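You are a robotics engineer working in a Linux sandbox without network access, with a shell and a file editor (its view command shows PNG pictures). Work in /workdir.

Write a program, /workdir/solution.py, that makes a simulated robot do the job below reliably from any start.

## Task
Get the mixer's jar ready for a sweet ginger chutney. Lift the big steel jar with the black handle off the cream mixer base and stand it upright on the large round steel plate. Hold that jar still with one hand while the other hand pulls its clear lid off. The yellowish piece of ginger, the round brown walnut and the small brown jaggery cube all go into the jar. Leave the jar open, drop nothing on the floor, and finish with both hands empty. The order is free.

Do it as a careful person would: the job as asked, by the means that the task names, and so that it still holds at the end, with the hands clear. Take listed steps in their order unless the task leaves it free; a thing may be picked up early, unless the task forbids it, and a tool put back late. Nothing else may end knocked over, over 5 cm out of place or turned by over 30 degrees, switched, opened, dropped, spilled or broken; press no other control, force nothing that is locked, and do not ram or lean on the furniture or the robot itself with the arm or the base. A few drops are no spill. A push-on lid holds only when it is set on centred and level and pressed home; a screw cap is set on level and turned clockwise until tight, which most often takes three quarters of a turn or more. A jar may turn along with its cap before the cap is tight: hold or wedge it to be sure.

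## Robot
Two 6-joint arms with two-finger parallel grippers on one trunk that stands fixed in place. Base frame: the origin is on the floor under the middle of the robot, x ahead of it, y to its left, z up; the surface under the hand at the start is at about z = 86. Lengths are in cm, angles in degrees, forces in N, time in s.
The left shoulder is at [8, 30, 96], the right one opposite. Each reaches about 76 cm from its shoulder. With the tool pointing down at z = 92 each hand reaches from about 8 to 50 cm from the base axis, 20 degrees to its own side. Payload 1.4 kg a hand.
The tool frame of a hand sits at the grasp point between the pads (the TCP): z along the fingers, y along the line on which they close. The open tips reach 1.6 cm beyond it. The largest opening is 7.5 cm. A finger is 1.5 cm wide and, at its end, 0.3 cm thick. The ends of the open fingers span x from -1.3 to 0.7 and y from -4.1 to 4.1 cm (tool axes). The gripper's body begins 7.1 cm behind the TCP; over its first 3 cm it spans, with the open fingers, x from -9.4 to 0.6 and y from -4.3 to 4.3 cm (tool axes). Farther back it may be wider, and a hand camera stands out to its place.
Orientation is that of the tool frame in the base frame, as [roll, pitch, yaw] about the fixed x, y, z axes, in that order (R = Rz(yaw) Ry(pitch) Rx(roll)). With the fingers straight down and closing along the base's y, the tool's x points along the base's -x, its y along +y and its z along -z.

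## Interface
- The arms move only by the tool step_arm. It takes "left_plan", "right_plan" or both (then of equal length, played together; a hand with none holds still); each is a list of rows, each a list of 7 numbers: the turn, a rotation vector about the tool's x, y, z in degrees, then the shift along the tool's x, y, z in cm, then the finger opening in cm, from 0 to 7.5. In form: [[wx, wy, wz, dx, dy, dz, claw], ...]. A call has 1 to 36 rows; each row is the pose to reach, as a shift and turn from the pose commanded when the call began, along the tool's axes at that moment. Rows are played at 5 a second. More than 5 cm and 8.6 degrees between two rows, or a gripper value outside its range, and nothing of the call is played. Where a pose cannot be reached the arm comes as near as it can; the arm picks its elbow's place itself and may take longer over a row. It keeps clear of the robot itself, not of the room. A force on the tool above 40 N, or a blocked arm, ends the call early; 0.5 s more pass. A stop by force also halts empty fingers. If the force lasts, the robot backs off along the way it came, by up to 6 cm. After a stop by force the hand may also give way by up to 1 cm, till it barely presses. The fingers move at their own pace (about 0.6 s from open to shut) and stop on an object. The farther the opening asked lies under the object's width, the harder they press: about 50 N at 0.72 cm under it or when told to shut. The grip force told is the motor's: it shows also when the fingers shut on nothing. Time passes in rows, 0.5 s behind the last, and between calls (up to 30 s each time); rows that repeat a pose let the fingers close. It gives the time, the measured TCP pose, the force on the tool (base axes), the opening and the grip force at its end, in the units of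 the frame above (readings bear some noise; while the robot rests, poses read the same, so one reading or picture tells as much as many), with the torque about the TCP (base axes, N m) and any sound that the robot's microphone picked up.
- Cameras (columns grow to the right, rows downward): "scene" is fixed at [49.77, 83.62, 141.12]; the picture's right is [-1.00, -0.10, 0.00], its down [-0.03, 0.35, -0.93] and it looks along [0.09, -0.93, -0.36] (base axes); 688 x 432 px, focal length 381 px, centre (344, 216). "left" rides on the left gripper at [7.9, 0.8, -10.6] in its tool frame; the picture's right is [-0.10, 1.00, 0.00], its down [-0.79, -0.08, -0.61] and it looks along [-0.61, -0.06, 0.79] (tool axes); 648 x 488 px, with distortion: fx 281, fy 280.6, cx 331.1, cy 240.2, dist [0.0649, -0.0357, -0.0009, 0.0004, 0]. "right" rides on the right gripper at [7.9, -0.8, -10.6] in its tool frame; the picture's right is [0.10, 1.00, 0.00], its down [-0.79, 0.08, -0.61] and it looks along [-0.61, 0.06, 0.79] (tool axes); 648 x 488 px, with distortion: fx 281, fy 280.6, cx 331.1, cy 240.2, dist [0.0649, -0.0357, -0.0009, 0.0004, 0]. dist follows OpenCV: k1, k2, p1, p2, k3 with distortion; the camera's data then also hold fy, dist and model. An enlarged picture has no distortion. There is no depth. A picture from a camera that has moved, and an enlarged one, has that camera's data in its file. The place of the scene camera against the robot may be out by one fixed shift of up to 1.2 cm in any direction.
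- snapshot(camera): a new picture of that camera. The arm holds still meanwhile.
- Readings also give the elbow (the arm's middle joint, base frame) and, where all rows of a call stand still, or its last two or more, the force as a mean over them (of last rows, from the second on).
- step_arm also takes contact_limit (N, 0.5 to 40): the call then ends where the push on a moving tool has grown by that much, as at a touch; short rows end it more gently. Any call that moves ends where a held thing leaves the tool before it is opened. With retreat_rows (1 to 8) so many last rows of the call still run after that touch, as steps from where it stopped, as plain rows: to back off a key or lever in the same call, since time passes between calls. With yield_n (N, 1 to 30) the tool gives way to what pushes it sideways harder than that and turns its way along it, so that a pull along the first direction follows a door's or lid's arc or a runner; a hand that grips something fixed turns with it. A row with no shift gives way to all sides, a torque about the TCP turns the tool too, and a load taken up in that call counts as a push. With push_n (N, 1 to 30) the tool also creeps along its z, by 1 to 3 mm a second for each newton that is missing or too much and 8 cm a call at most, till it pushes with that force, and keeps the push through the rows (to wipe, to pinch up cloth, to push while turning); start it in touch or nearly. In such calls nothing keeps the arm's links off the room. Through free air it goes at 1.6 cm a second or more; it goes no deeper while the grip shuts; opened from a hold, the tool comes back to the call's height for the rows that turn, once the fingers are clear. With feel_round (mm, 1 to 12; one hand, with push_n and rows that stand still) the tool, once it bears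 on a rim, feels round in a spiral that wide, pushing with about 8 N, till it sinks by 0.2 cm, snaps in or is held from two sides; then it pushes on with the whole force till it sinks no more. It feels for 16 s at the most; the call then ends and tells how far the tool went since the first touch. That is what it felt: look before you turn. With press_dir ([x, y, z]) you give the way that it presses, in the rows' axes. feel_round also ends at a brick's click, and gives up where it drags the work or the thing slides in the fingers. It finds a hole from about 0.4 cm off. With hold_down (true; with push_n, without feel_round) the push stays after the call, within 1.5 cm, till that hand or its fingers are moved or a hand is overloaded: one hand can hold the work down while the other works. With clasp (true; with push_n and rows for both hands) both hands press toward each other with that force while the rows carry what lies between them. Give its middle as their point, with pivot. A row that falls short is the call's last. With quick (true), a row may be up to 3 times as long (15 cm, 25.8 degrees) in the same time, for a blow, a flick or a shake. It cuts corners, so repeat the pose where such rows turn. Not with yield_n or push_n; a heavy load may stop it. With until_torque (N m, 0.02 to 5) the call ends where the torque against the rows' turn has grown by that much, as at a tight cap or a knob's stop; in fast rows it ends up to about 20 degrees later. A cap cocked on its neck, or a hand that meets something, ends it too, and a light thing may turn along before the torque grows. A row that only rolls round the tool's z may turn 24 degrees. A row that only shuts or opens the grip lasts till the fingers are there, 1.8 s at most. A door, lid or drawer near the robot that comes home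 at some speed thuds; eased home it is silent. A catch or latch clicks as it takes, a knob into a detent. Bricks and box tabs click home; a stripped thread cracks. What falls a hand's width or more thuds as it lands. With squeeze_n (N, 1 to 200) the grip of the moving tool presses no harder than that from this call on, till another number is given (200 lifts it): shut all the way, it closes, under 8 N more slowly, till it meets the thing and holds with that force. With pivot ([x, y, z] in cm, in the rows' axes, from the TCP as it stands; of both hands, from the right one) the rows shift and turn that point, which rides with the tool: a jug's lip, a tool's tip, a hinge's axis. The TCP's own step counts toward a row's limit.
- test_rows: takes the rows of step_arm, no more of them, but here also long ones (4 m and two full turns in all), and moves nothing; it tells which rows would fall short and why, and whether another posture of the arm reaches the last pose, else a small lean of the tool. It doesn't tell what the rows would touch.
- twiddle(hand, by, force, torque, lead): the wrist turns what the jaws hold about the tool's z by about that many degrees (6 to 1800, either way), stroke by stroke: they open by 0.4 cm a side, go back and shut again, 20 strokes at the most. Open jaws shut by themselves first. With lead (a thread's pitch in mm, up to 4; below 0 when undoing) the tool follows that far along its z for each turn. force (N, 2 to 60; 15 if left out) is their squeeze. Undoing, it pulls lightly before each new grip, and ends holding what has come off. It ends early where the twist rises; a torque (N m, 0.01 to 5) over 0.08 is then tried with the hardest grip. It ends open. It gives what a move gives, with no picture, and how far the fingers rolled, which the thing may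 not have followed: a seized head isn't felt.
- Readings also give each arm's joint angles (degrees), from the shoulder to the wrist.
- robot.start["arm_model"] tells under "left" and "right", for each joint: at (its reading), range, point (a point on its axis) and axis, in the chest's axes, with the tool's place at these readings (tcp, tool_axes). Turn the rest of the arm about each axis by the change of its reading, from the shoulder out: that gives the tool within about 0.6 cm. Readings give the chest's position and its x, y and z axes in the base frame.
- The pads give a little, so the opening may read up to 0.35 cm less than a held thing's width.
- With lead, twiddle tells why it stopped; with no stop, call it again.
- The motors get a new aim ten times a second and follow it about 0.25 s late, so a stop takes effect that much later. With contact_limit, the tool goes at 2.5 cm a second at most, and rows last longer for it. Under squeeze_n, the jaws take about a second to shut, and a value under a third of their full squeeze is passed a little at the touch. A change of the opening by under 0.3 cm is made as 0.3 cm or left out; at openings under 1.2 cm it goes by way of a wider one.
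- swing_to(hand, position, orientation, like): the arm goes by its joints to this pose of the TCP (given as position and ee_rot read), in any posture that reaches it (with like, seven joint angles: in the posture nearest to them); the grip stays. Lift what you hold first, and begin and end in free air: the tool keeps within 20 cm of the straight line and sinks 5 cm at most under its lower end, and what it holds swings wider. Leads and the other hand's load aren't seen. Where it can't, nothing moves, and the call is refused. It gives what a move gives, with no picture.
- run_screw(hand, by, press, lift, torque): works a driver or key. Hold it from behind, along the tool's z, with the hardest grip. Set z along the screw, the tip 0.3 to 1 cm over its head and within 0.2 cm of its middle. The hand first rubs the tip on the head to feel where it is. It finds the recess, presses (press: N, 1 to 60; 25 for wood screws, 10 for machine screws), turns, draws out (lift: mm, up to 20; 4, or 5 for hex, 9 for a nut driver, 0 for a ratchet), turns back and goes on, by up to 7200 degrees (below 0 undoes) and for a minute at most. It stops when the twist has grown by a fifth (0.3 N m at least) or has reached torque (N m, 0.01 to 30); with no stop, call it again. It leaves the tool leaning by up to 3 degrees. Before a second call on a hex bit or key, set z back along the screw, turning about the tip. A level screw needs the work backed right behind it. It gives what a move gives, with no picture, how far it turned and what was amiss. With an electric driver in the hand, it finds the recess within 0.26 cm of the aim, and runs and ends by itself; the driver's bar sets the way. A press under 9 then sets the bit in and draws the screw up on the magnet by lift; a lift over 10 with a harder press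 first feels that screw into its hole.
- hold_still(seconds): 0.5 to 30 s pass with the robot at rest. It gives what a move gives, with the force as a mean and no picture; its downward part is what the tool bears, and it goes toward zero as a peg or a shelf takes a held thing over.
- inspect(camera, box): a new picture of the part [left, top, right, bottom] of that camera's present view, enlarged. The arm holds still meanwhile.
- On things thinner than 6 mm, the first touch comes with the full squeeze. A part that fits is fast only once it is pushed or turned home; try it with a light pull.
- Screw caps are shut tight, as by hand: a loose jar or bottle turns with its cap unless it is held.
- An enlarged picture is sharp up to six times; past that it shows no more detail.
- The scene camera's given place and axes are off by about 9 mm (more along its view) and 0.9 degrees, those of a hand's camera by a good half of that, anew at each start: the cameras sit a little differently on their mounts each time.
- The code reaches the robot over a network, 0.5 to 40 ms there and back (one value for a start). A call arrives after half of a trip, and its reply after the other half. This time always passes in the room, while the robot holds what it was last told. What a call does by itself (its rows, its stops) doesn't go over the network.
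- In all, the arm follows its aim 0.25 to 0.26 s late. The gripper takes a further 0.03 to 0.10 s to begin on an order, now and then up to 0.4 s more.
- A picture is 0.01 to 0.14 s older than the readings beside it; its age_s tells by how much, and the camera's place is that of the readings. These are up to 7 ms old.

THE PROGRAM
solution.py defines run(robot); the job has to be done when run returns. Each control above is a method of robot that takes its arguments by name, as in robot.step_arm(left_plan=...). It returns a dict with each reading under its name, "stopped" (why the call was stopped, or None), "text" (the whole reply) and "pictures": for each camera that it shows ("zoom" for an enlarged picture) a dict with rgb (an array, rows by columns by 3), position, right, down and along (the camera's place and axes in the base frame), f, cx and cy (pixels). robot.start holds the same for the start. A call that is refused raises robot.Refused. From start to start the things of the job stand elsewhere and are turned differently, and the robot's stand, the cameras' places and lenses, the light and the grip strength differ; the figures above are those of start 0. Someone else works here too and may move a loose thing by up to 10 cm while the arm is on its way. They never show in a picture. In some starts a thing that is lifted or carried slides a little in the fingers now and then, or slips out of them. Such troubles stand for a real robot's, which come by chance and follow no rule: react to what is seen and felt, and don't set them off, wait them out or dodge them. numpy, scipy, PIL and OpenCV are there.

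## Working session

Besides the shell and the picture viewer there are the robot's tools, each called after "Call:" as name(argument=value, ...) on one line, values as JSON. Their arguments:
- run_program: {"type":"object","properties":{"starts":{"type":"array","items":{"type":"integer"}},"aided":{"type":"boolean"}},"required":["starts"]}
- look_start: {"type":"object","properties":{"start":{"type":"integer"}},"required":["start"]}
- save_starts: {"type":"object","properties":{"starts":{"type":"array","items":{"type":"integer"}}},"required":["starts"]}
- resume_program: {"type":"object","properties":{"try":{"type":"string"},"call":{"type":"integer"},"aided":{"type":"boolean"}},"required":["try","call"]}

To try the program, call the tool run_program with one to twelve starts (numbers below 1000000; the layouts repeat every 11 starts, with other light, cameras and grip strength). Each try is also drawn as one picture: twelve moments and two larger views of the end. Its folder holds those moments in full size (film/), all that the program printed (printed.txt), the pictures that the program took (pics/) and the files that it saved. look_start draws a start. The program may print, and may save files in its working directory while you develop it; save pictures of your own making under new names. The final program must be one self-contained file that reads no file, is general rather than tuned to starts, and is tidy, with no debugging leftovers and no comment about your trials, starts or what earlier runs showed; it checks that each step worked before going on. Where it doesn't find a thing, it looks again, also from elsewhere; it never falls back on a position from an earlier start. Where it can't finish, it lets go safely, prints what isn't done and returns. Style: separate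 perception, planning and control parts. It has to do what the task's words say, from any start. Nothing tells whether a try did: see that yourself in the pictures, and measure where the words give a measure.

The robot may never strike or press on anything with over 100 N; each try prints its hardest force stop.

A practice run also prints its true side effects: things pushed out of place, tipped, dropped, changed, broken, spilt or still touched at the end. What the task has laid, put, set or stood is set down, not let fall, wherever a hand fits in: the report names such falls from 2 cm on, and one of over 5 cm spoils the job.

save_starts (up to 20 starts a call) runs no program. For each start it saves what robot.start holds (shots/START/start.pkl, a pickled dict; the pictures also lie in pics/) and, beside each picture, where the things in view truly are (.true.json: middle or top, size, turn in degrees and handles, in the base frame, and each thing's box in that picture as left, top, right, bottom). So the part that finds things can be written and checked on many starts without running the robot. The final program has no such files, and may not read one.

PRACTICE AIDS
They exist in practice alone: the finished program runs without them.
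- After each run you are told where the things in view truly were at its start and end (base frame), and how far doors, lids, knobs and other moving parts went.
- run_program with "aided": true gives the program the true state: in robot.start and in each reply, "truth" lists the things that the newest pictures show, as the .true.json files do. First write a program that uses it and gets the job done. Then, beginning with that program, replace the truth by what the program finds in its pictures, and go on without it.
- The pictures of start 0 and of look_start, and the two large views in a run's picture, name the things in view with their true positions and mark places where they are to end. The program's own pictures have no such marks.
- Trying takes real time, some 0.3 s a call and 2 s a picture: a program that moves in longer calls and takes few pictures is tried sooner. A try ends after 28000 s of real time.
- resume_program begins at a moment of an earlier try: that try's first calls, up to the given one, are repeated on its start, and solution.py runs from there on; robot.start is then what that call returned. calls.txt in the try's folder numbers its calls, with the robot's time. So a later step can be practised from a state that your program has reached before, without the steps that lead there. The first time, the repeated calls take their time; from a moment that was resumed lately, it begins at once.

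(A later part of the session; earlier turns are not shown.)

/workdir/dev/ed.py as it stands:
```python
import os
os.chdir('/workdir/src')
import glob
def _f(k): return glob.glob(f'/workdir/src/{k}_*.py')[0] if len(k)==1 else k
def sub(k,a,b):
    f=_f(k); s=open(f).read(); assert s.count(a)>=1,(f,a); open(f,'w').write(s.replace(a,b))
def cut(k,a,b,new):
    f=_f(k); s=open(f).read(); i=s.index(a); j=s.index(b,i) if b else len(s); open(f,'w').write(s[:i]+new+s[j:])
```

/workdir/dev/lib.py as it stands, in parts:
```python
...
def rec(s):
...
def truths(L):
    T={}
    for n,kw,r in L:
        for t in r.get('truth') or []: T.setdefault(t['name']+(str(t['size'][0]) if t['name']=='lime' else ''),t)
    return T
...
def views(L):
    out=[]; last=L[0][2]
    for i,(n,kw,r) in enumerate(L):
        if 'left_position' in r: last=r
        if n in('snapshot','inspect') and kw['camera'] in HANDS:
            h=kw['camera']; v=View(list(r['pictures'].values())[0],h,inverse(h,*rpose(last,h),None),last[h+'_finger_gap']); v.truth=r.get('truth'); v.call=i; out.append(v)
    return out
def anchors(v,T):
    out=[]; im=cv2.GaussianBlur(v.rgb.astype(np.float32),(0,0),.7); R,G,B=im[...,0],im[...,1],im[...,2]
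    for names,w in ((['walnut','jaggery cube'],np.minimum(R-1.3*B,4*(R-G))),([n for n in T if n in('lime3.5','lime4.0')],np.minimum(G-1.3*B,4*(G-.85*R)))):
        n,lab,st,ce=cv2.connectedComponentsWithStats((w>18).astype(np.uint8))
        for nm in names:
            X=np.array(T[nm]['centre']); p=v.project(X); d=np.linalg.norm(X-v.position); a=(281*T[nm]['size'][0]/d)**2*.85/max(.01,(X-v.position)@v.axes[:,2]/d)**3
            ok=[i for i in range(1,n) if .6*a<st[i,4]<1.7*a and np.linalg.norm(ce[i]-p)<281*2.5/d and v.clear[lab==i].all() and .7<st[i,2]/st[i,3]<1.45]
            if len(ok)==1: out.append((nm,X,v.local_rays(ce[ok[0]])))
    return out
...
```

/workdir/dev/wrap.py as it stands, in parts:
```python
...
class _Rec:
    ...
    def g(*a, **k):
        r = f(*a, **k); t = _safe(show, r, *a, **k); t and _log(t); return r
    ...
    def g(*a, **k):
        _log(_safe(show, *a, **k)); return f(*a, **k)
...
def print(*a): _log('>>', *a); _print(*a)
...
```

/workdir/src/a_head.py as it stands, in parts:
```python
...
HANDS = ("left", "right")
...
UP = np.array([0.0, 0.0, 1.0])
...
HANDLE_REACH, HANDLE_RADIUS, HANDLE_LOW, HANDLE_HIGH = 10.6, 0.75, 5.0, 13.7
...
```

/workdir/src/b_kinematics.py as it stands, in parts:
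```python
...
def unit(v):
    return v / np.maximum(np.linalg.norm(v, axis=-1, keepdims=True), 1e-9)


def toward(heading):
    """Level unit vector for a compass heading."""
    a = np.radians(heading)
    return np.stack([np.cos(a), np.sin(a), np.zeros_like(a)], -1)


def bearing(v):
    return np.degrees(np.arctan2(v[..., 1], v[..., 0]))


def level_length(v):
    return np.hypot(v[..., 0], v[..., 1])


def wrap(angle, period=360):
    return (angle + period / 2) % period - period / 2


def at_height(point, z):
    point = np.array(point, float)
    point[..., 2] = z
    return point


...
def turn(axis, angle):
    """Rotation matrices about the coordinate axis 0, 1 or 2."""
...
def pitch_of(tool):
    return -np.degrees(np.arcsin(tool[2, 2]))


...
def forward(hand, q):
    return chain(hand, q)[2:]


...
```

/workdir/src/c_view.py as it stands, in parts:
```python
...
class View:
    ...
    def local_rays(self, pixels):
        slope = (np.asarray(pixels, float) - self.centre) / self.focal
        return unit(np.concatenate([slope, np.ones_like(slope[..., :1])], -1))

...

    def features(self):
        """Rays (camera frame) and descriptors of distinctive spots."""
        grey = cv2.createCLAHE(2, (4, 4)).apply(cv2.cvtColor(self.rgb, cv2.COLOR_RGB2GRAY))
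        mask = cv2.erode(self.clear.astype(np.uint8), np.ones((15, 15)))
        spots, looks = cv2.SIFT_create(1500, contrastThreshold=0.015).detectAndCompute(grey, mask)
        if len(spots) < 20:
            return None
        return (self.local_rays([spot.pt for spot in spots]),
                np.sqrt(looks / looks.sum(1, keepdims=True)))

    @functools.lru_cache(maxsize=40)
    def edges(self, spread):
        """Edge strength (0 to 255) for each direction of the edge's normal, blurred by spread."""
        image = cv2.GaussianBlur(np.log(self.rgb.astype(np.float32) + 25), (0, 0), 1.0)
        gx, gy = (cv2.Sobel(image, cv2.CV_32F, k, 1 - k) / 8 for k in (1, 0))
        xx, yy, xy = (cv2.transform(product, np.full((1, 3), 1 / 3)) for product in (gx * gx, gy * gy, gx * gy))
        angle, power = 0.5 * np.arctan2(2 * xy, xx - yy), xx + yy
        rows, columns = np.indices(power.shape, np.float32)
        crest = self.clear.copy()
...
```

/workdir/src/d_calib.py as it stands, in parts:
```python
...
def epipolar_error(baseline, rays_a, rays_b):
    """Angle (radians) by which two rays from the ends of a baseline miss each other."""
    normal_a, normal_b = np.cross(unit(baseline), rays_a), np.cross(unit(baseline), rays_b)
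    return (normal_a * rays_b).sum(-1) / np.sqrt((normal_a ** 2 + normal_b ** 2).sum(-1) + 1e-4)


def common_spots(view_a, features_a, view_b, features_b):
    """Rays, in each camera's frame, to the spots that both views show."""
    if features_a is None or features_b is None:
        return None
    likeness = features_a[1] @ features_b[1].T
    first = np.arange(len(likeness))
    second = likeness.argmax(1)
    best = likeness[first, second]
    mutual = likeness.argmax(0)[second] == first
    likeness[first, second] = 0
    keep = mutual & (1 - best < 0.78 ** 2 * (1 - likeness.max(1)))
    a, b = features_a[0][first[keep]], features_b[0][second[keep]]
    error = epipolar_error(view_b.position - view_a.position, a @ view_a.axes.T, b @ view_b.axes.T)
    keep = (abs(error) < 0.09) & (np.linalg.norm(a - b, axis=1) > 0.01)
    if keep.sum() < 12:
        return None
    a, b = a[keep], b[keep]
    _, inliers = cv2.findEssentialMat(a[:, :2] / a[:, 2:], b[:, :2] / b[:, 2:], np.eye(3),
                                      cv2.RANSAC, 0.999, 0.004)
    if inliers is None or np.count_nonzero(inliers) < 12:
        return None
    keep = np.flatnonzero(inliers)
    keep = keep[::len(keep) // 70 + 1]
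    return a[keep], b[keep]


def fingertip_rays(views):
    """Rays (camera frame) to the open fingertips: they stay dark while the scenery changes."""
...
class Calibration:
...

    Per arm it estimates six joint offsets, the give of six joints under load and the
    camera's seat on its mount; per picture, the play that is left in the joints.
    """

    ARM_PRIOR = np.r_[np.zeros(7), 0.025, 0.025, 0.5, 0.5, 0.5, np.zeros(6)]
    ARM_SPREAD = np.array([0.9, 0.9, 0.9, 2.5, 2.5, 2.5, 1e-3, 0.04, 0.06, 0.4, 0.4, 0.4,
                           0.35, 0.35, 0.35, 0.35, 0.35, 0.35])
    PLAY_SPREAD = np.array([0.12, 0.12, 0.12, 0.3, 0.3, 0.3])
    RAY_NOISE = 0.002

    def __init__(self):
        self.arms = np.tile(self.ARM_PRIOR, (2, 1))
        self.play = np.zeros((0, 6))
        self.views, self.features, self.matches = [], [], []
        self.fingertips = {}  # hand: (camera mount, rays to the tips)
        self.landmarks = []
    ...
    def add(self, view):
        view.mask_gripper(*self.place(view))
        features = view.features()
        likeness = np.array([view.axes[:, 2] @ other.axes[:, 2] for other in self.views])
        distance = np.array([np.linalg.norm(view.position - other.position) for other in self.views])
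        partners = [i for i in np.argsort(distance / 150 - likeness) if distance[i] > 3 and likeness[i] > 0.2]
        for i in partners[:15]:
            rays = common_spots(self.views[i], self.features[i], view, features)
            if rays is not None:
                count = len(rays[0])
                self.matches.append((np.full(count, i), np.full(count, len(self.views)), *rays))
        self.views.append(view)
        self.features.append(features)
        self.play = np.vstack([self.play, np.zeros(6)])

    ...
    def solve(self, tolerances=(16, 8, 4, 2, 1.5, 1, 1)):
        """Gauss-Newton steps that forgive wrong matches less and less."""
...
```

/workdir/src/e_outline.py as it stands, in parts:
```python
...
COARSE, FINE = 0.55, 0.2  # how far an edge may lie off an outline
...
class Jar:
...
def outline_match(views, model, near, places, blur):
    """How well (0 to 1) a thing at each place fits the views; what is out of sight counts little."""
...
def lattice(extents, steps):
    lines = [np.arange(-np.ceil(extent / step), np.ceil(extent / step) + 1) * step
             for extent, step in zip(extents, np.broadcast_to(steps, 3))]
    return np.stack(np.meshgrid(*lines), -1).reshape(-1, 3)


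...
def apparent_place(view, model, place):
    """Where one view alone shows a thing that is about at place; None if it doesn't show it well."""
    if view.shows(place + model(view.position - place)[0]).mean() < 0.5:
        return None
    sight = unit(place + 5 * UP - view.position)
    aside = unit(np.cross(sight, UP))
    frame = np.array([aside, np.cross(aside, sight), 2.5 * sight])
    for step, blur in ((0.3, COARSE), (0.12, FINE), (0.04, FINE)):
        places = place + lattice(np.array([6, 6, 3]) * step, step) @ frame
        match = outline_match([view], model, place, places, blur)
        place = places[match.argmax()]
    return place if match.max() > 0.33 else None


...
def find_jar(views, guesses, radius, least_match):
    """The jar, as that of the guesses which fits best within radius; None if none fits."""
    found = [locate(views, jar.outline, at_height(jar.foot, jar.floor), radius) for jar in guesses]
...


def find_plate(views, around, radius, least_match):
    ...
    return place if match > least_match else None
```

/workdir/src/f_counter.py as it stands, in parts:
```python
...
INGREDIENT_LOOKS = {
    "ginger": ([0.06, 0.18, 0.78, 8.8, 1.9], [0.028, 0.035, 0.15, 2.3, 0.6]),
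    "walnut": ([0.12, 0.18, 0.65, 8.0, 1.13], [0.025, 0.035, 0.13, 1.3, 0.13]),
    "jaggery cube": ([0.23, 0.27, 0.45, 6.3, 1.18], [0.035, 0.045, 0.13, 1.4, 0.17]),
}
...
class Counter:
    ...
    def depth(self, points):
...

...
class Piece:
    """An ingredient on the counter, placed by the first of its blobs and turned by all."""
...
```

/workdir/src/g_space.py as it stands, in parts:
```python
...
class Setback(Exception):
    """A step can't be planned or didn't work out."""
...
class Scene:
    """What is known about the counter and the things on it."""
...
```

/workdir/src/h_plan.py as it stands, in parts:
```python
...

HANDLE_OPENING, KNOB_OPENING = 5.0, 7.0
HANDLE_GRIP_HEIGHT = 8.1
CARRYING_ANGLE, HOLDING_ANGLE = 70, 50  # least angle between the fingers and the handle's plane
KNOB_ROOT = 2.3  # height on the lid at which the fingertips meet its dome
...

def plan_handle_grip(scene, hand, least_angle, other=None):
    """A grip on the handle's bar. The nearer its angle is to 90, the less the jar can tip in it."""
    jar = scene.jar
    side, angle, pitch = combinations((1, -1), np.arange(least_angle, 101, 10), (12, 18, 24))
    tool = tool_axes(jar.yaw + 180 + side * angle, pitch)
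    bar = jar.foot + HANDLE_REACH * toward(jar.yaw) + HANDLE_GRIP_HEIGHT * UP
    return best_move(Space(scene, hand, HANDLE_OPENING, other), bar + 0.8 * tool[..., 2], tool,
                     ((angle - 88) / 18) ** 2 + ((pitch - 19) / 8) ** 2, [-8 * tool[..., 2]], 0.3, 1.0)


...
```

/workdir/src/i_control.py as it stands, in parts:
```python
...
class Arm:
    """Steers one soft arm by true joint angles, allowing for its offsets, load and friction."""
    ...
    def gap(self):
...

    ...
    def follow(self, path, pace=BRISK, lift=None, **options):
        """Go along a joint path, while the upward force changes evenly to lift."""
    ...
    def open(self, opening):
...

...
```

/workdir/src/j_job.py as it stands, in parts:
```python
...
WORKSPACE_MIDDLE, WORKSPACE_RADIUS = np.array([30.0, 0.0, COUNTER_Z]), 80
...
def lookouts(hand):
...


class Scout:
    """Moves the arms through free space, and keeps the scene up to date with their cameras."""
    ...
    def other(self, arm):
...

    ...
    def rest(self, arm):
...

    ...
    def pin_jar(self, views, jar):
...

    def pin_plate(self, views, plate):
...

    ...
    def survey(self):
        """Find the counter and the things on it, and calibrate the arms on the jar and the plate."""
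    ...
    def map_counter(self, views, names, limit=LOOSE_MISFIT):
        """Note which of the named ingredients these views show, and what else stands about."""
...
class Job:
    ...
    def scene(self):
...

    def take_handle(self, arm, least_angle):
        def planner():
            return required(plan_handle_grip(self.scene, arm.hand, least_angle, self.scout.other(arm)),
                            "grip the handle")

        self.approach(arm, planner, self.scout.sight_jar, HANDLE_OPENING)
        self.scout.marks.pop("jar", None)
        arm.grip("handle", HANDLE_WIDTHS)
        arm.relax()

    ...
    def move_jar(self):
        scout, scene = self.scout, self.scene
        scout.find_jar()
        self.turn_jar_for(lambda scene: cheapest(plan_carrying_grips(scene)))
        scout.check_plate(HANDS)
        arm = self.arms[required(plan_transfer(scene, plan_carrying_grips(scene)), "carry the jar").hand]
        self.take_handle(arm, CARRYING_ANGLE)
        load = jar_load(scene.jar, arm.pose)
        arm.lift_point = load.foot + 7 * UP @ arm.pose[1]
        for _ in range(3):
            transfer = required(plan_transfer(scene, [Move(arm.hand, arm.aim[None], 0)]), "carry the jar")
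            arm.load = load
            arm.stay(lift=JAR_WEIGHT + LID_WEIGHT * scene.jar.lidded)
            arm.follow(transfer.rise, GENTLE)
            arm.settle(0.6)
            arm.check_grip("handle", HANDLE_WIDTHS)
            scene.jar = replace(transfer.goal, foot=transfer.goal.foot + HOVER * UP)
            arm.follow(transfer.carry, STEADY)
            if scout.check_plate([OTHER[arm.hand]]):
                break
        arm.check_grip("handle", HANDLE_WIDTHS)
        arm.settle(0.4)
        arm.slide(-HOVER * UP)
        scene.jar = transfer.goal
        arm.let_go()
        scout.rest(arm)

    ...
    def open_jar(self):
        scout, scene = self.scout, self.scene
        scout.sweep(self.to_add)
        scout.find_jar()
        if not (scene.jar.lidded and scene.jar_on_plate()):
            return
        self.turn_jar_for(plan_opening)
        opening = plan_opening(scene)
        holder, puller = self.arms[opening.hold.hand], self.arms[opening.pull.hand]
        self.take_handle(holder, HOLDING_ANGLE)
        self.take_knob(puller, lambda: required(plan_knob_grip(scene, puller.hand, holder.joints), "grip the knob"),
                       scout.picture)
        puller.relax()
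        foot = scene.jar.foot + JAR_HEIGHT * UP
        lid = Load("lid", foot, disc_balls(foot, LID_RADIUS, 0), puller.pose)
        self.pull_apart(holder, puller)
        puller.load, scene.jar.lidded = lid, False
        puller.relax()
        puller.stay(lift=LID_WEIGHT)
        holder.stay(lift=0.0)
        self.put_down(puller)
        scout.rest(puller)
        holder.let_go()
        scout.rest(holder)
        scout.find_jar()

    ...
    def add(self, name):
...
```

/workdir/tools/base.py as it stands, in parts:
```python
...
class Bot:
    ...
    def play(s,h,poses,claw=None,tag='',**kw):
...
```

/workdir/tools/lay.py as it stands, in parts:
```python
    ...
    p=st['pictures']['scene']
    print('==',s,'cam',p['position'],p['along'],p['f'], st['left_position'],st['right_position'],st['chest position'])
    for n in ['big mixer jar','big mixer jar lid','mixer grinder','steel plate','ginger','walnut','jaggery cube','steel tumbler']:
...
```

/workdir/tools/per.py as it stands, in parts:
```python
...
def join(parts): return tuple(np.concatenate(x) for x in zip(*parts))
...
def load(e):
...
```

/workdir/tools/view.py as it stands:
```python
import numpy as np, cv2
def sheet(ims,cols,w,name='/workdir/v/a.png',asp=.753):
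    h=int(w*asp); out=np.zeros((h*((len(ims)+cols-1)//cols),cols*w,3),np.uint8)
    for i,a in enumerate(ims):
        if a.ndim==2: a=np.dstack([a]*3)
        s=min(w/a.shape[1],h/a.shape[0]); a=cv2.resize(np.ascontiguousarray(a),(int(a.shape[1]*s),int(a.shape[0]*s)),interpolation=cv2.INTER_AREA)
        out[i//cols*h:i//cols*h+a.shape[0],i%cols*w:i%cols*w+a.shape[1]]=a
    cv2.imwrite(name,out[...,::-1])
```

View /workdir/v/a.png

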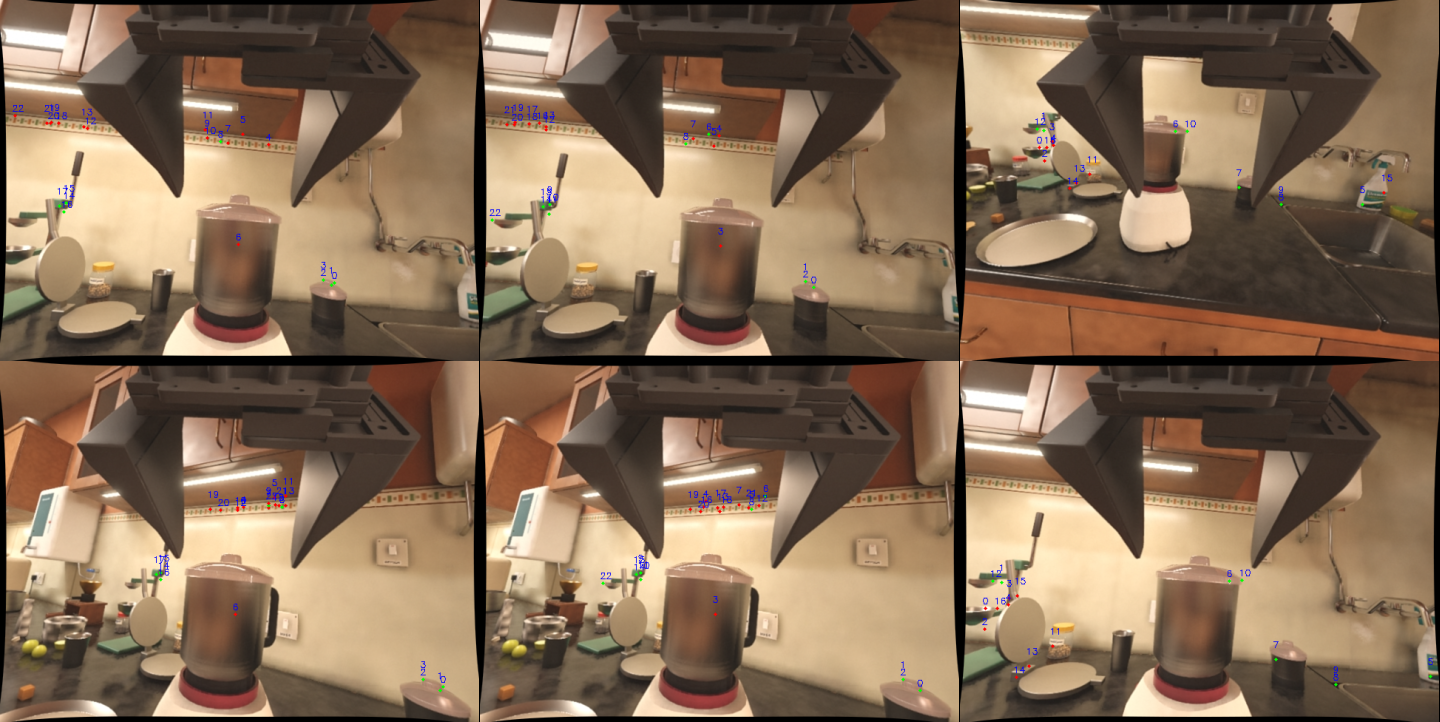

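```bash
cd /workdir/dev; cat > t32.py <<'E'
from lib import *
from scipy.optimize import least_squares
np.set_printoptions(precision=2)
for run in sys.argv[1:]:
    L=rec(run); V=views(L); T=truths(L)
    class R: start=L[0][2]
    S=Scout(R); C=S.calibration; W=V[:16]
    def lr():
        for v in W: C.add(v)
        for h in HANDS:
            X=[v for v in W if v.hand==h]; r=fingertip_rays(X)
            if r is not None: C.fingertips[h]=(X[0].mount,r)
        C.solve(); return W
    def ev():
        A=[(v,X,r) for v in C.views for _,X,r in anchors(v,T)]
        f=lambda g:np.concatenate([(lambda d:d-v.axes@r*np.linalg.norm(d))(turn(2,g[2])@X+[g[0],g[1],0]-v.position) for v,X,r in A]+[.02*g])
        e=least_squares(f,np.zeros(3),loss='soft_l1',f_scale=.3).fun[:-3].reshape(-1,3)
        return f'n{len(A)} {np.median(np.linalg.norm(e,axis=1)):.2f} z{e[:,2].mean():+.2f} m{sum(len(m[0]) for m in C.matches)}'
    WORKSPACE_RADIUS=45; WORKSPACE_MIDDLE=at_height(T['steel plate']['centre'],86); find_clutter=lambda *a:(np.zeros((0,3)),)*2
    S.look_round=lr; S.survey(); a=ev(); done=16; n=1; Z=[]
    for l in open(f'../runs/{run}/trace.txt'):
        c=int(l.split()[0]); w=l.split()[1]
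        if w=='loc': n=int(l.split()[3][1:])
        if w=='gap': S.marks.pop('jar',None)
        if w in('jar','plate') and done<42:
            new=[v for v in V[done:] if v.call<=c]; done+=len(new)
            for v in new: C.add(v); C.solve((6,2,1))
            if w=='jar': S.scene.jar=S.pin_jar(new[-n:],find_jar(new[-n:],[S.scene.jar],4,0))
            else: S.scene.plate=S.pin_plate(new[-n:],find_plate(new[-n:],S.scene.plate,4,0))
            Z+=[f'{w[0]}{v.hand[0]}{(v.position+v.axes@x)[2]-S.marks[w].height:+.1f}' for v,x in S.marks[w].sightings if v in new]
    for v in V[done:42]: C.add(v); C.solve((6,2,1))
    print(run,a,'|',ev(),C.play.std(0),' '.join(Z))
E
export OMP_NUM_THREADS=1; ev(){ (python t32.py 018_start{32,27,28} > /tmp/a 2>&1 & python t32.py 018_start{33,23,26,30} > /tmp/b 2>&1; wait); cat /tmp/a /tmp/b; }; ev
python - <<'E'
from ed import *
cut('c','    def features','    @functools','''    def features(self):
        """Distinctive spots: rays (camera frame), descriptors, and how unlike all others each is."""
        grey = cv2.createCLAHE(2, (4, 4)).apply(cv2.cvtColor(self.rgb, cv2.COLOR_RGB2GRAY))
        mask = cv2.erode(self.clear.astype(np.uint8), np.ones((15, 15)))
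        spots, looks = cv2.SIFT_create(1500, contrastThreshold=0.015).detectAndCompute(grey, mask)
        if len(spots) < 20:
            return None
        rays = self.local_rays([spot.pt for spot in spots])
        looks = np.sqrt(looks / looks.sum(1, keepdims=True))
        return rays, looks, 1 - (looks @ looks.T * (rays @ rays.T < 0.9999)).max(1)

''')
cut('d','    keep = mutual &','    if keep.sum() < 12','''    unique = 1 - best < 0.7 * np.minimum(features_a[2], features_b[2][second])
    keep = mutual & unique & (1 - best < 0.7 * (1 - likeness.max(1)))
    a, b = features_a[0][first[keep]], features_b[0][second[keep]]
    baseline, rays_a, rays_b = view_b.position - view_a.position, a @ view_a.axes.T, b @ view_b.axes.T
    converging = (rays_a - rays_b) @ unit(baseline) > -0.03
    keep = (converging & (abs(epipolar_error(baseline, rays_a, rays_b)) < 0.12)
            & (np.linalg.norm(a - b, axis=1) > 0.01))
''')
sub('d','[0.12, 0.12, 0.12, 0.3, 0.3, 0.3]','[0.08, 0.08, 0.08, 0.2, 0.2, 0.2]')
cut('d','        features = view.features()','            rays = common_spots','''        likeness = np.array([view.axes[:, 2] @ other.axes[:, 2] for other in self.views])
        distance = np.array([np.linalg.norm(view.position - other.position) for other in self.views])
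        repeated = ((distance < 5) & (likeness > 0.97)).any()
        features = None if repeated else view.features()
        partners = [i for i in np.argsort(distance / 150 - likeness)
                    if self.features[i] and distance[i] > 3 and likeness[i] > 0.2]
        for i in partners[:15]:
''')
E
ev
```

```text
018_start32 n7 0.55 z-0.41 m977 | n4 0.07 z+0.01 m5927 [0.08 0.32 0.24 0.77 0.39 0.38] jl-0.3 jl-0.3 jr+0.2 jr+0.3 jl-1.0 jl-1.0 jr+0.2 jr+0.9 jl-1.0 jl-0.9 jr+0.7 jr+1.4 jl-1.3 jl-1.3 jr+0.7 jr+1.5 jl-1.6 jl-1.6 jr+0.9 jr+1.7
018_start27 n4 0.16 z-0.07 m1202 | n7 0.22 z-0.18 m3960 [0.08 0.08 0.05 0.17 0.14 0.16] jl+1.3 jl+0.6 jr-0.2 jr-0.1 pl+0.4 pr+0.1 jr+0.8 pl+0.3
018_start28 n4 0.19 z-0.09 m1062 | n14 0.32 z-0.19 m2238 [0.05 0.05 0.04 0.1  0.11 0.14] jl+0.1 jl+0.1 jr-0.0 jr-0.0 pl+0.4 pr+0.5 jl+0.0 pr+0.6
018_start33 n22 0.14 z+0.02 m1104 | n37 0.15 z-0.04 m3421 [0.05 0.07 0.05 0.22 0.09 0.12] jl+0.4 jl+0.7 jr-0.1 jr-0.4 pl+0.1 pr+0.0 jr+0.1 pl+0.2
018_start23 n20 0.12 z-0.06 m1180 | n35 0.15 z-0.06 m3634 [0.08 0.08 0.06 0.16 0.11 0.1 ] jl+0.1 jl-0.0 jr+0.0 jr-0.1 pl+0.1 pr+0.0 jr-0.0 pl+0.1
018_start26 n28 0.21 z-0.12 m998 | n39 0.25 z-0.15 m2619 [0.07 0.09 0.04 0.18 0.23 0.17] jl+0.1 jl-0.1 jr+0.1 jr+0.2 pl-0.1 pr+0.1 jr+0.1 pl+0.2
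018_start30 n25 0.24 z-0.09 m1352 | n35 0.22 z-0.08 m3796 [0.06 0.07 0.04 0.1  0.1  0.11] jl+1.3 jl+1.1 jr+0.0 jr+0.1 pl-0.1 pr-0.1 jr+0.0 pl-0.0
018_start32 n7 0.48 z-0.47 m912 | n4 0.50 z-0.73 m1339 [0.02 0.02 0.02 0.1  0.1  0.07] jl+0.1 jl+0.1 jr+0.1 jr+0.2 jl-0.0 jl-0.0 jr+0.1 jr-0.1 jl-0.4 jl-0.4 jr+0.0 jr-0.2 jl-0.1 jl-0.1 jr+0.0 jr+0.0 jl-0.1 jl-0.1 jr+0.0 jr+0.0
018_start27 n6 0.48 z-0.76 m1182 | n8 0.27 z-0.22 m3405 [0.05 0.04 0.02 0.07 0.13 0.09] jl+0.2 jl-0.0 jr+0.1 jr+0.1 pl+0.1 pr+0.2 jr+1.0 pl+0.2
018_start28 n3 0.21 z-0.08 m1009 | n14 0.34 z-0.20 m2081 [0.02 0.02 0.02 0.09 0.08 0.12] jl+0.1 jl+0.0 jr+0.0 jr+0.0 pl+0.3 pr+0.5 jl-0.0 pr+0.6
018_start33 n25 0.14 z-0.01 m1001 | n38 0.09 z-0.03 m3083 [0.03 0.03 0.02 0.07 0.07 0.1 ] jl+0.3 jl+0.3 jr+0.0 jr-0.0 pl+0.1 pr+0.0 jr+0.1 pl+0.1
018_start23 n20 0.13 z-0.06 m1105 | n33 0.14 z-0.05 m3280 [0.03 0.02 0.02 0.06 0.08 0.08] jl-0.0 jl-0.1 jr+0.1 jr+0.0 pl+0.0 pr-0.0 jr-0.0 pl+0.2
018_start26 n28 0.22 z-0.13 m951 | n38 0.22 z-0.14 m2489 [0.04 0.02 0.01 0.06 0.12 0.1 ] jl+0.2 jl-0.4 jr+0.1 jr+0.1 pl-0.0 pr-0.0 jr+0.1 pl+0.1
018_start30 n26 0.28 z-0.09 m1253 | n35 0.27 z-0.07 m3342 [0.03 0.02 0.01 0.06 0.07 0.1 ] jl+1.1 jl+1.0 jr+0.0 jr+0.1 pl-0.0 pr-0.1 jr+0.0 pl+0.2
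```

```bash
cd /workdir/dev; python - <<'E'
from ed import *
sub('d','[0.08, 0.08, 0.08, 0.2, 0.2, 0.2]','[0.05, 0.05, 0.05, 0.15, 0.15, 0.15]')
sub('e','''    for step, blur in ((0.3, COARSE), (0.12, FINE), (0.04, FINE)):
        places = place + lattice(np.array([6, 6, 3]) * step, step) @ frame
        match = outline_match([view], model, place, places, blur)
        place = places[match.argmax()]
    return place if match.max() > 0.33 else None''','''    best = place
    for step, blur in ((0.3, COARSE), (0.12, FINE), (0.04, FINE)):
        places = best + lattice(np.array([6, 6, 3]) * step, step) @ frame
        match = outline_match([view], model, best, places, blur)
        match -= 0.03 * np.log1p((((places - place) @ np.linalg.inv(frame)) ** 2).sum(1))
        best = places[match.argmax()]
    return best if match.max() > 0.33 else None''')
sub('h','HANDLE_OPENING, KNOB_OPENING = 5.0, 7.0','HANDLE_OPENING, KNOB_OPENING = 4.4, 7.0')
sub('h','''CARRYING_ANGLE, HOLDING_ANGLE = 70, 50  # least angle between the fingers and the handle's plane''','''# Angles between the fingers and the handle's plane. Held square, the jar's weight can't turn it.
CARRYING_ANGLES, HOLDING_ANGLES = (90,), (50, 60, 70, 80, 90)''')
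sub('h','''def plan_handle_grip(scene, hand, least_angle, other=None):
    """A grip on the handle's bar. The nearer its angle is to 90, the less the jar can tip in it."""''','''def plan_handle_grip(scene, hand, angles, other=None):
    """A grip on the handle's bar, with one finger through the loop."""''')
sub('h','np.arange(least_angle, 101, 10)','angles')
sub('h','bar = jar.foot + HANDLE_REACH * toward','bar = jar.foot + (HANDLE_REACH + 0.2) * toward')
for k in 'hj':
    sub(k,'CARRYING_ANGLE)','CARRYING_ANGLES)'); sub(k,'HOLDING_ANGLE)','HOLDING_ANGLES)')
sub('j','least_angle','angles')
E
grep -l plan_transfer t*.py; cat $(grep -l plan_transfer t*.py | tail -1)
```

```text
t14.py
from lib import *
def desc(m):
    if not m: return 'None'
    p,R=m.pose; return f'{m.hand[0]} {p} hd {bearing(R[:,2]):.0f} p {-np.degrees(np.arcsin(R[2,2])):.0f} q3 {m.joints[2]:.0f} c {m.cost:.1f}'
def tryroute(S,a,b):
    try: return len(S.route(a,b))
    except Setback: print(a,b,S.clearance(np.array([a,b])),S.counter.depth(forward(S.hand,np.array([a,b]))[0]))
def grips(sc): return [g for h in HANDS if (g:=plan_handle_grip(sc,h,70))]
for s in map(int,sys.argv[1:]) if sys.argv[1:] else STARTS:
    f=f'../data/sc{s}.pkl'
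    if not os.path.exists(f):
        T,V,p,p2=cached(s); C=find_counter(V[:16],[p,p2]); cl,un=find_clutter(V,C); pickle.dump((T,p,p2,C,cl,un),open(f,'wb'))
    T,p,p2,C,cl,un=pickle.load(open(f,'rb'))
    P={k:Piece(T[k]['centre'],T[k]['yaw'],0,0) for k in INGREDIENT_LOOKS}
    def rm(X): return X[np.all([level_length(X-c)>r for c,r in [(p,17),(p2,15)]+[(q.centre,6) for q in P.values()]],0)&(C.depth(X)>(20 if s==17 else 0))]
    sc=Scene(C,at_height(p,86),p2,Jar(p,T['big mixer jar']['yaw']),None,P,rm(cl),rm(un)[:0]); t=time.time(); print('==',s)
    if not grips(sc):
        w=wanted_swing(sc,lambda s:cheapest(grips(s))); st=cheapest(plan_twist(sc,h,w,None) for h in HANDS); print(' twist',w,st.amount,desc(st.grip)); sc.jar.yaw+=w
    tr=plan_transfer(sc,grips(sc)); print(' carry',desc(tr.grip),tr.foot-p2,tr.swing,'t %.1f'%(time.time()-t)); sc=with_jar(sc,foot=tr.foot,yaw=sc.jar.yaw+tr.swing,seated=False)
    if not plan_opening(sc):
        w=wanted_swing(sc,plan_opening); st=cheapest(plan_twist(sc,h,w,None) for h in HANDS); print(' twist',w,st.amount,desc(st.grip)); sc.jar.yaw+=w
    o=plan_opening(sc); print(' hold',desc(o.hold),'a %.0f'%wrap(bearing(o.hold.pose[1][:,2])-sc.jar.yaw-180),'| pull',desc(o.pull)); sc.jar.lidded=False
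    m=plan_lid_rest(sc,o.pull.hand,-np.degrees(np.arcsin(o.pull.pose[1][2,2])),o.hold.joints); print(' lid',desc(m)); sc.lid=m and at_height(m.pose[0],86)
    for k in sorted(P,key=lambda k:arm_distance(P[k].centre)):
        m=plan_pick(sc,'left',k,None)
        if m:
            car=in_tool_frame(piece_balls(k,P[k]),*m.pose); del P[k]; r=plan_release(sc,'left',car,4.5,None); t1=time.time(); S=Space(sc,'left',3.5,carried=car); n=r and tryroute(S,m.approach[0],r.approach[0]); print('  ',k[0],desc(m),'|',desc(r),n,'%.1f'%(time.time()-t1))
        else: st=plan_rake(sc,'left',k,None); print('  ',k[0],'rake',st and desc(st.grip),st and forward('left',st.path[-1])[0]); del P[k]
```

```bash
cd /workdir/dev; cat > mock.py <<'E'
"""Whole job on an ideal kinematic robot with true perception. usage: mock.py [-v] start[:seed[:what]] ..."""
from lib import *
import types,traceback,builtins
W=types.SimpleNamespace(); VERB='-v' in sys.argv
def desc(p,R): return f'{p} hd {bearing(R[:,2]):.0f} p {pitch_of(R):.0f}'
def say(*a): W.log.append(' '.join(map(str,a)))
print=say
def FP(c,y): p=Piece.__new__(Piece); p.centre=np.array(c,float); p.yaw=y; p.blobs=[]; return p
Arm.joints=property(lambda a:a.aim if hasattr(a,'aim') else a.read_joints)
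Arm.gap=property(lambda a:W.gap[a.hand])
Arm.pose=property(lambda a:(lambda p:(p[0]+UP*6*(a.lift>12),p[1]))(forward(a.hand,a.aim)))
def play(a,commands,options):
    assert np.isfinite(commands).all(); h=a.hand; p,R=a.pose; W.t+=.2*len(commands)+.5; a.readings.update(text='',stopped=None)
    if h in W.held:
        n,off,y=W.held[h]; c=p+R@off; y=y+bearing(R[:,2])
        if n=='jar': W.jar.foot,W.jar.yaw=c,y; W.jar.seated=level_length(c-W.mixer)<2
        elif n=='knob':
            if a.lift>12: W.jar.lidded=False; W.held[h]=('lid',off,y)
            else: W.jar.yaw=y
        elif n=='lid': W.lid=at_height(c,86)
        else: W.P[n]=FP(c,y)
        slip=n==W.slip and W.rng.random()<.3
        if a.claw>0 or slip:
            del W.held[h]
            if n in W.P:
                if level_length(c-W.jar.foot)<6: del W.P[n]
                else: W.P[n].centre[2]=87.2
            if slip: W.slip=None; W.gap[h]=0; say('  SLIP',n,c); a.readings['stopped']='left the tool'; raise Setback('slipped')
    elif a.claw==0 and W.gap[h]>4:
        W.gap[h]=0
        for n,c,f,y,g in [('jar',W.jar.foot+10.6*toward(W.jar.yaw)+8*UP,W.jar.foot,W.jar.yaw,1.4),('knob',W.jar.foot+18*UP,W.jar.foot+15*UP,W.jar.yaw,3.3)]+[(k,q.centre,q.centre,q.yaw,2.9) for k,q in W.P.items()]:
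            if np.linalg.norm(c-p)<2: W.held[h]=(n,(f-p)@R,y-bearing(R[:,2])); W.gap[h]=g
    elif a.claw==0 and p[2]<89.5 and W.last[h][2]<89.5:
        for q in W.P.values():
            if level_length(q.centre-W.last[h])<3: q.centre+=.8*at_height(p-W.last[h],0)
        if level_length(W.plate-W.last[h])<12: W.plate=W.plate+.8*at_height(p-W.last[h],0)
    if a.claw>0: W.gap[h]=a.claw
    W.last[h]=p
    if W.move:
        c=W.plate if W.move=='plate' else W.P[W.move].centre
        if np.linalg.norm(p-c)<22 and (W.move!='plate' or 1):
            for _ in range(99):
                n=c+W.rng.uniform(5,10)*toward(W.rng.uniform(0,360)); r=12.5 if W.move=='plate' else 3
                O=[(W.mixer,13)]+[(W.plate,13)]*(W.move!='plate')+[(q.centre,3) for k,q in W.P.items() if k!=W.move]+[(W.lid,7)]*(W.lid is not None)
                if all(level_length(n-o)>r+k for o,k in O) and W.C.depth(n)>r*.8 and (not len(W.cl) or level_length(W.cl-n).min()>r): say('  MOVED',W.move,c,n); c[:]=n; break
            W.move=None
Arm._play=play
_ci=Arm.close_in
def ci(a,m): say('   in',a.hand[0],desc(*m.pose),f'c {m.cost:.1f} yaw {W.jar.yaw:.0f}'); _ci(a,m)
Arm.close_in=ci
def survey(s): s.scene=Scene(W.C,W.mixer.copy(),W.plate.copy(),replace(W.jar,yaw=None)); s.map_counter([],INGREDIENT_LOOKS); [a.follow(np.linspace(a.aim,lookouts(a.hand)[0],9)) for a in s.arms.values()]
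Scout.survey=survey; Scout.picture=lambda s,a:object(); Scout.look_round=lambda s:[s.rest(a) for a in s.arms.values()]; Scout.pin=lambda s,n,v,m,p,f,h:at_height(p,f)
find_jar=lambda v,g,r,m:replace(g[0],foot=W.jar.foot.copy(),seated=W.jar.seated); find_plate=lambda *a:W.plate.copy(); handle_yaw=lambda *a:wrap(W.jar.yaw); has_lid=lambda *a:W.jar.lidded
find_lid=lambda *a:W.lid
find_pieces=lambda v,c,names,l:{k:FP(q.centre,q.yaw) for k,q in W.P.items() if k in names}; find_clutter=lambda *a:(W.cl,W.cl[:0])
def sp(s,n,v): s.scene.pieces.update(find_pieces(0,0,s.scene.pieces,0)); return n in W.P
Scout.sight_piece=sp
for arg in [a for a in sys.argv[1:] if a!='-v']:
    s,seed,what=(arg.split(':')+[0,''][arg.count(':'):]); s=int(s)
    T,p,p2,C,cl,un=pickle.load(open(f'../data/sc{s}.pkl','rb')); W.P={k:FP(T[k]['centre'],T[k]['yaw']) for k in INGREDIENT_LOOKS}
    W.cl=cl[np.all([level_length(cl-c)>r for c,r in [(p,17),(p2,15)]+[(q.centre,6) for q in W.P.values()]],0)&(C.depth(cl)>(20 if s==17 else 0))]
    N={'g':'ginger','w':'walnut','j':'jaggery cube','p':'plate','l':'lid'}
    W.C,W.mixer,W.plate,W.jar,W.lid=C,at_height(p,86),at_height(p2,86),Jar(at_height(p,101),T['big mixer jar']['yaw']),None; W.gap=dict.fromkeys(HANDS,7.5); W.held={}; W.last={}; W.t=0; W.log=[]; W.rng=np.random.default_rng(int(seed)); W.move=N.get(what[1:]) if what[:1]=='m' else None; W.slip=N.get(what[1:]) if what[:1]=='s' else None
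    class R: start={'left_position':[40,30,88.5],'right_position':[40,-30,88.5],'left_ee_rot':[180,0,180],'right_ee_rot':[180,0,180]}; Refused=KeyError
    t=time.time()
    try: run(R)
    except Exception: say(traceback.format_exc()[-700:])
    builtins.print('==',arg,f'sim {W.t:.0f} cpu {time.time()-t:.0f} left {list(W.P)} off {level_length(W.jar.foot-W.plate):.1f}',*['\n'+l for l in W.log if VERB or not l.startswith(('   in','Done'))],flush=True)
E
export OMP_NUM_THREADS=1; (python mock.py -v 17 21 15 > /tmp/a 2>&1 & python mock.py 11 12 13 16 18 19 20 > /tmp/b 2>&1; wait); cat /tmp/a /tmp/b
```

```text
== 17 sim 37 cpu 0 left ['ginger', 'walnut', 'jaggery cube'] off 28.8 
 "/workdir/src/e_outline.py", line 194, in find_jar
    found = [locate(views, jar.outline, at_height(jar.foot, jar.floor), radius) for jar in guesses]
             ~~~~~~^^^^^^^^^^^^^^^^^^^^^^^^^^^^^^^^^^^^^^^^^^^^^^^^^^^^^^^^^^^^
  File "/workdir/src/e_outline.py", line 138, in locate
    nearest = min(np.linalg.norm(view.position - around) for view in views) + radius
              ~~~^^^^^^^^^^^^^^^^^^^^^^^^^^^^^^^^^^^^^^^^^^^^^^^^^^^^^^^^^^
  File "/workdir/src/e_outline.py", line 138, in <genexpr>
    nearest = min(np.linalg.norm(view.position - around) for view in views) + radius
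                                 ^^^^^^^^^^^^^
AttributeError: 'object' object has no attribute 'position'

== 21 sim 32 cpu 0 left ['ginger', 'walnut', 'jaggery cube'] off 29.0 
 "/workdir/src/e_outline.py", line 194, in find_jar
    found = [locate(views, jar.outline, at_height(jar.foot, jar.floor), radius) for jar in guesses]
             ~~~~~~^^^^^^^^^^^^^^^^^^^^^^^^^^^^^^^^^^^^^^^^^^^^^^^^^^^^^^^^^^^^
  File "/workdir/src/e_outline.py", line 138, in locate
    nearest = min(np.linalg.norm(view.position - around) for view in views) + radius
              ~~~^^^^^^^^^^^^^^^^^^^^^^^^^^^^^^^^^^^^^^^^^^^^^^^^^^^^^^^^^^
  File "/workdir/src/e_outline.py", line 138, in <genexpr>
    nearest = min(np.linalg.norm(view.position - around) for view in views) + radius
                                 ^^^^^^^^^^^^^
AttributeError: 'object' object has no attribute 'position'

== 15 sim 37 cpu 0 left ['ginger', 'walnut', 'jaggery cube'] off 28.4 
 "/workdir/src/e_outline.py", line 194, in find_jar
    found = [locate(views, jar.outline, at_height(jar.foot, jar.floor), radius) for jar in guesses]
             ~~~~~~^^^^^^^^^^^^^^^^^^^^^^^^^^^^^^^^^^^^^^^^^^^^^^^^^^^^^^^^^^^^
  File "/workdir/src/e_outline.py", line 138, in locate
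    nearest = min(np.linalg.norm(view.position - around) for view in views) + radius
              ~~~^^^^^^^^^^^^^^^^^^^^^^^^^^^^^^^^^^^^^^^^^^^^^^^^^^^^^^^^^^
  File "/workdir/src/e_outline.py", line 138, in <genexpr>
    nearest = min(np.linalg.norm(view.position - around) for view in views) + radius
                                 ^^^^^^^^^^^^^
AttributeError: 'object' object has no attribute 'position'

== 11 sim 31 cpu 0 left ['ginger', 'walnut', 'jaggery cube'] off 29.0 
 "/workdir/src/e_outline.py", line 194, in find_jar
    found = [locate(views, jar.outline, at_height(jar.foot, jar.floor), radius) for jar in guesses]
             ~~~~~~^^^^^^^^^^^^^^^^^^^^^^^^^^^^^^^^^^^^^^^^^^^^^^^^^^^^^^^^^^^^
  File "/workdir/src/e_outline.py", line 138, in locate
    nearest = min(np.linalg.norm(view.position - around) for view in views) + radius
              ~~~^^^^^^^^^^^^^^^^^^^^^^^^^^^^^^^^^^^^^^^^^^^^^^^^^^^^^^^^^^
  File "/workdir/src/e_outline.py", line 138, in <genexpr>
    nearest = min(np.linalg.norm(view.position - around) for view in views) + radius
                                 ^^^^^^^^^^^^^
AttributeError: 'object' object has no attribute 'position'

== 12 sim 36 cpu 0 left ['ginger', 'walnut', 'jaggery cube'] off 28.7 
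 "/workdir/src/e_outline.py", line 194, in find_jar
    found = [locate(views, jar.outline, at_height(jar.foot, jar.floor), radius) for jar in guesses]
             ~~~~~~^^^^^^^^^^^^^^^^^^^^^^^^^^^^^^^^^^^^^^^^^^^^^^^^^^^^^^^^^^^^
  File "/workdir/src/e_outline.py", line 138, in locate
    nearest = min(np.linalg.norm(view.position - around) for view in views) + radius
              ~~~^^^^^^^^^^^^^^^^^^^^^^^^^^^^^^^^^^^^^^^^^^^^^^^^^^^^^^^^^^
  File "/workdir/src/e_outline.py", line 138, in <genexpr>
    nearest = min(np.linalg.norm(view.position - around) for view in views) + radius
                                 ^^^^^^^^^^^^^
AttributeError: 'object' object has no attribute 'position'

== 13 sim 27 cpu 0 left ['ginger', 'walnut', 'jaggery cube'] off 29.1 
 "/workdir/src/e_outline.py", line 194, in find_jar
    found = [locate(views, jar.outline, at_height(jar.foot, jar.floor), radius) for jar in guesses]
             ~~~~~~^^^^^^^^^^^^^^^^^^^^^^^^^^^^^^^^^^^^^^^^^^^^^^^^^^^^^^^^^^^^
  File "/workdir/src/e_outline.py", line 138, in locate
    nearest = min(np.linalg.norm(view.position - around) for view in views) + radius
              ~~~^^^^^^^^^^^^^^^^^^^^^^^^^^^^^^^^^^^^^^^^^^^^^^^^^^^^^^^^^^
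  File "/workdir/src/e_outline.py", line 138, in <genexpr>
    nearest = min(np.linalg.norm(view.position - around) for view in views) + radius
                                 ^^^^^^^^^^^^^
AttributeError: 'object' object has no attribute 'position'

== 16 sim 39 cpu 0 left ['ginger', 'walnut', 'jaggery cube'] off 29.2 
 "/workdir/src/e_outline.py", line 194, in find_jar
    found = [locate(views, jar.outline, at_height(jar.foot, jar.floor), radius) for jar in guesses]
             ~~~~~~^^^^^^^^^^^^^^^^^^^^^^^^^^^^^^^^^^^^^^^^^^^^^^^^^^^^^^^^^^^^
  File "/workdir/src/e_outline.py", line 138, in locate
    nearest = min(np.linalg.norm(view.position - around) for view in views) + radius
              ~~~^^^^^^^^^^^^^^^^^^^^^^^^^^^^^^^^^^^^^^^^^^^^^^^^^^^^^^^^^^
  File "/workdir/src/e_outline.py", line 138, in <genexpr>
    nearest = min(np.linalg.norm(view.position - around) for view in views) + radius
                                 ^^^^^^^^^^^^^
AttributeError: 'object' object has no attribute 'position'

== 18 sim 27 cpu 0 left ['ginger', 'walnut', 'jaggery cube'] off 29.2 
 "/workdir/src/e_outline.py", line 194, in find_jar
    found = [locate(views, jar.outline, at_height(jar.foot, jar.floor), radius) for jar in guesses]
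             ~~~~~~^^^^^^^^^^^^^^^^^^^^^^^^^^^^^^^^^^^^^^^^^^^^^^^^^^^^^^^^^^^^
  File "/workdir/src/e_outline.py", line 138, in locate
    nearest = min(np.linalg.norm(view.position - around) for view in views) + radius
              ~~~^^^^^^^^^^^^^^^^^^^^^^^^^^^^^^^^^^^^^^^^^^^^^^^^^^^^^^^^^^
  File "/workdir/src/e_outline.py", line 138, in <genexpr>
    nearest = min(np.linalg.norm(view.position - around) for view in views) + radius
                                 ^^^^^^^^^^^^^
AttributeError: 'object' object has no attribute 'position'

== 19 sim 36 cpu 0 left ['ginger', 'walnut', 'jaggery cube'] off 28.9 
 "/workdir/src/e_outline.py", line 194, in find_jar
    found = [locate(views, jar.outline, at_height(jar.foot, jar.floor), radius) for jar in guesses]
             ~~~~~~^^^^^^^^^^^^^^^^^^^^^^^^^^^^^^^^^^^^^^^^^^^^^^^^^^^^^^^^^^^^
  File "/workdir/src/e_outline.py", line 138, in locate
    nearest = min(np.linalg.norm(view.position - around) for view in views) + radius
              ~~~^^^^^^^^^^^^^^^^^^^^^^^^^^^^^^^^^^^^^^^^^^^^^^^^^^^^^^^^^^
  File "/workdir/src/e_outline.py", line 138, in <genexpr>
    nearest = min(np.linalg.norm(view.position - around) for view in views) + radius
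                                 ^^^^^^^^^^^^^
AttributeError: 'object' object has no attribute 'position'

== 20 sim 36 cpu 0 left ['ginger', 'walnut', 'jaggery cube'] off 29.3 
 "/workdir/src/e_outline.py", line 194, in find_jar
    found = [locate(views, jar.outline, at_height(jar.foot, jar.floor), radius) for jar in guesses]
             ~~~~~~^^^^^^^^^^^^^^^^^^^^^^^^^^^^^^^^^^^^^^^^^^^^^^^^^^^^^^^^^^^^
  File "/workdir/src/e_outline.py", line 138, in locate
    nearest = min(np.linalg.norm(view.position - around) for view in views) + radius
              ~~~^^^^^^^^^^^^^^^^^^^^^^^^^^^^^^^^^^^^^^^^^^^^^^^^^^^^^^^^^^
  File "/workdir/src/e_outline.py", line 138, in <genexpr>
    nearest = min(np.linalg.norm(view.position - around) for view in views) + radius
                                 ^^^^^^^^^^^^^
AttributeError: 'object' object has no attribute 'position'
```

```bash
cd /workdir/dev; sed -i "s|^from lib import \*|exec(open('/workdir/dev/lib.py').read())|" mock.py; sed -i 's|say(traceback.format_exc()\[-700:\])|traceback.print_exc(-2); sys.exit()|' mock.py
export OMP_NUM_THREADS=1; (python mock.py -v 17 21 15 > /tmp/a 2>&1 & python mock.py 11 12 13 16 18 19 20 > /tmp/b 2>&1; wait); cat /tmp/a /tmp/b | head -90
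```

```text
== 17 sim 68 cpu 1 left ['ginger', 'walnut', 'jaggery cube'] off 28.8 
Setback in trying to stand the jar on the plate: found no way to get at the handle. 
Setback in trying to stand the jar on the plate: found no way to get at the handle. 
Not done: stand the jar on the plate; pull the lid off; put the walnut into the jar; put the jaggery cube into the jar; put the ginger into the jar.
== 21 sim 57 cpu 1 left ['ginger', 'walnut', 'jaggery cube'] off 29.0 
Setback in trying to stand the jar on the plate: found no way to get at the handle. 
Setback in trying to stand the jar on the plate: found no way to get at the handle. 
Not done: stand the jar on the plate; pull the lid off; put the walnut into the jar; put the ginger into the jar; put the jaggery cube into the jar.
== 15 sim 67 cpu 1 left ['ginger', 'walnut', 'jaggery cube'] off 28.4 
Setback in trying to stand the jar on the plate: found no way to get at the handle. 
Setback in trying to stand the jar on the plate: found no way to get at the handle. 
Not done: stand the jar on the plate; pull the lid off; put the walnut into the jar; put the jaggery cube into the jar; put the ginger into the jar.
== 11 sim 55 cpu 1 left ['ginger', 'walnut', 'jaggery cube'] off 29.0 
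Setback in trying to stand the jar on the plate: found no way to get at the handle. 
Setback in trying to stand the jar on the plate: found no way to get at the handle. 
Not done: stand the jar on the plate; pull the lid off; put the walnut into the jar; put the jaggery cube into the jar; put the ginger into the jar.
== 12 sim 67 cpu 1 left ['ginger', 'walnut', 'jaggery cube'] off 28.7 
Setback in trying to stand the jar on the plate: found no way to get at the handle. 
Setback in trying to stand the jar on the plate: found no way to get at the handle. 
Not done: stand the jar on the plate; pull the lid off; put the ginger into the jar; put the walnut into the jar; put the jaggery cube into the jar.
== 13 sim 47 cpu 1 left ['ginger', 'walnut', 'jaggery cube'] off 29.1 
Setback in trying to stand the jar on the plate: found no way to get at the handle. 
Setback in trying to stand the jar on the plate: found no way to get at the handle. 
Not done: stand the jar on the plate; pull the lid off; put the jaggery cube into the jar; put the walnut into the jar; put the ginger into the jar.
== 16 sim 71 cpu 1 left ['ginger', 'walnut', 'jaggery cube'] off 29.2 
Setback in trying to stand the jar on the plate: found no way to get at the handle. 
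Setback in trying to stand the jar on the plate: found no way to get at the handle. 
Not done: stand the jar on the plate; pull the lid off; put the jaggery cube into the jar; put the walnut into the jar; put the ginger into the jar.
== 18 sim 47 cpu 1 left ['ginger', 'walnut', 'jaggery cube'] off 29.2 
Setback in trying to stand the jar on the plate: found no way to get at the handle. 
Setback in trying to stand the jar on the plate: found no way to get at the handle. 
Not done: stand the jar on the plate; pull the lid off; put the walnut into the jar; put the jaggery cube into the jar; put the ginger into the jar.
== 19 sim 67 cpu 1 left ['ginger', 'walnut', 'jaggery cube'] off 28.9 
Setback in trying to stand the jar on the plate: found no way to get at the handle. 
Setback in trying to stand the jar on the plate: found no way to get at the handle. 
Not done: stand the jar on the plate; pull the lid off; put the jaggery cube into the jar; put the walnut into the jar; put the ginger into the jar.
== 20 sim 66 cpu 1 left ['ginger', 'walnut', 'jaggery cube'] off 29.3 
Setback in trying to stand the jar on the plate: found no way to get at the handle. 
Setback in trying to stand the jar on the plate: found no way to get at the handle. 
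Not done: stand the jar on the plate; pull the lid off; put the walnut into the jar; put the jaggery cube into the jar; put the ginger into the jar.
```

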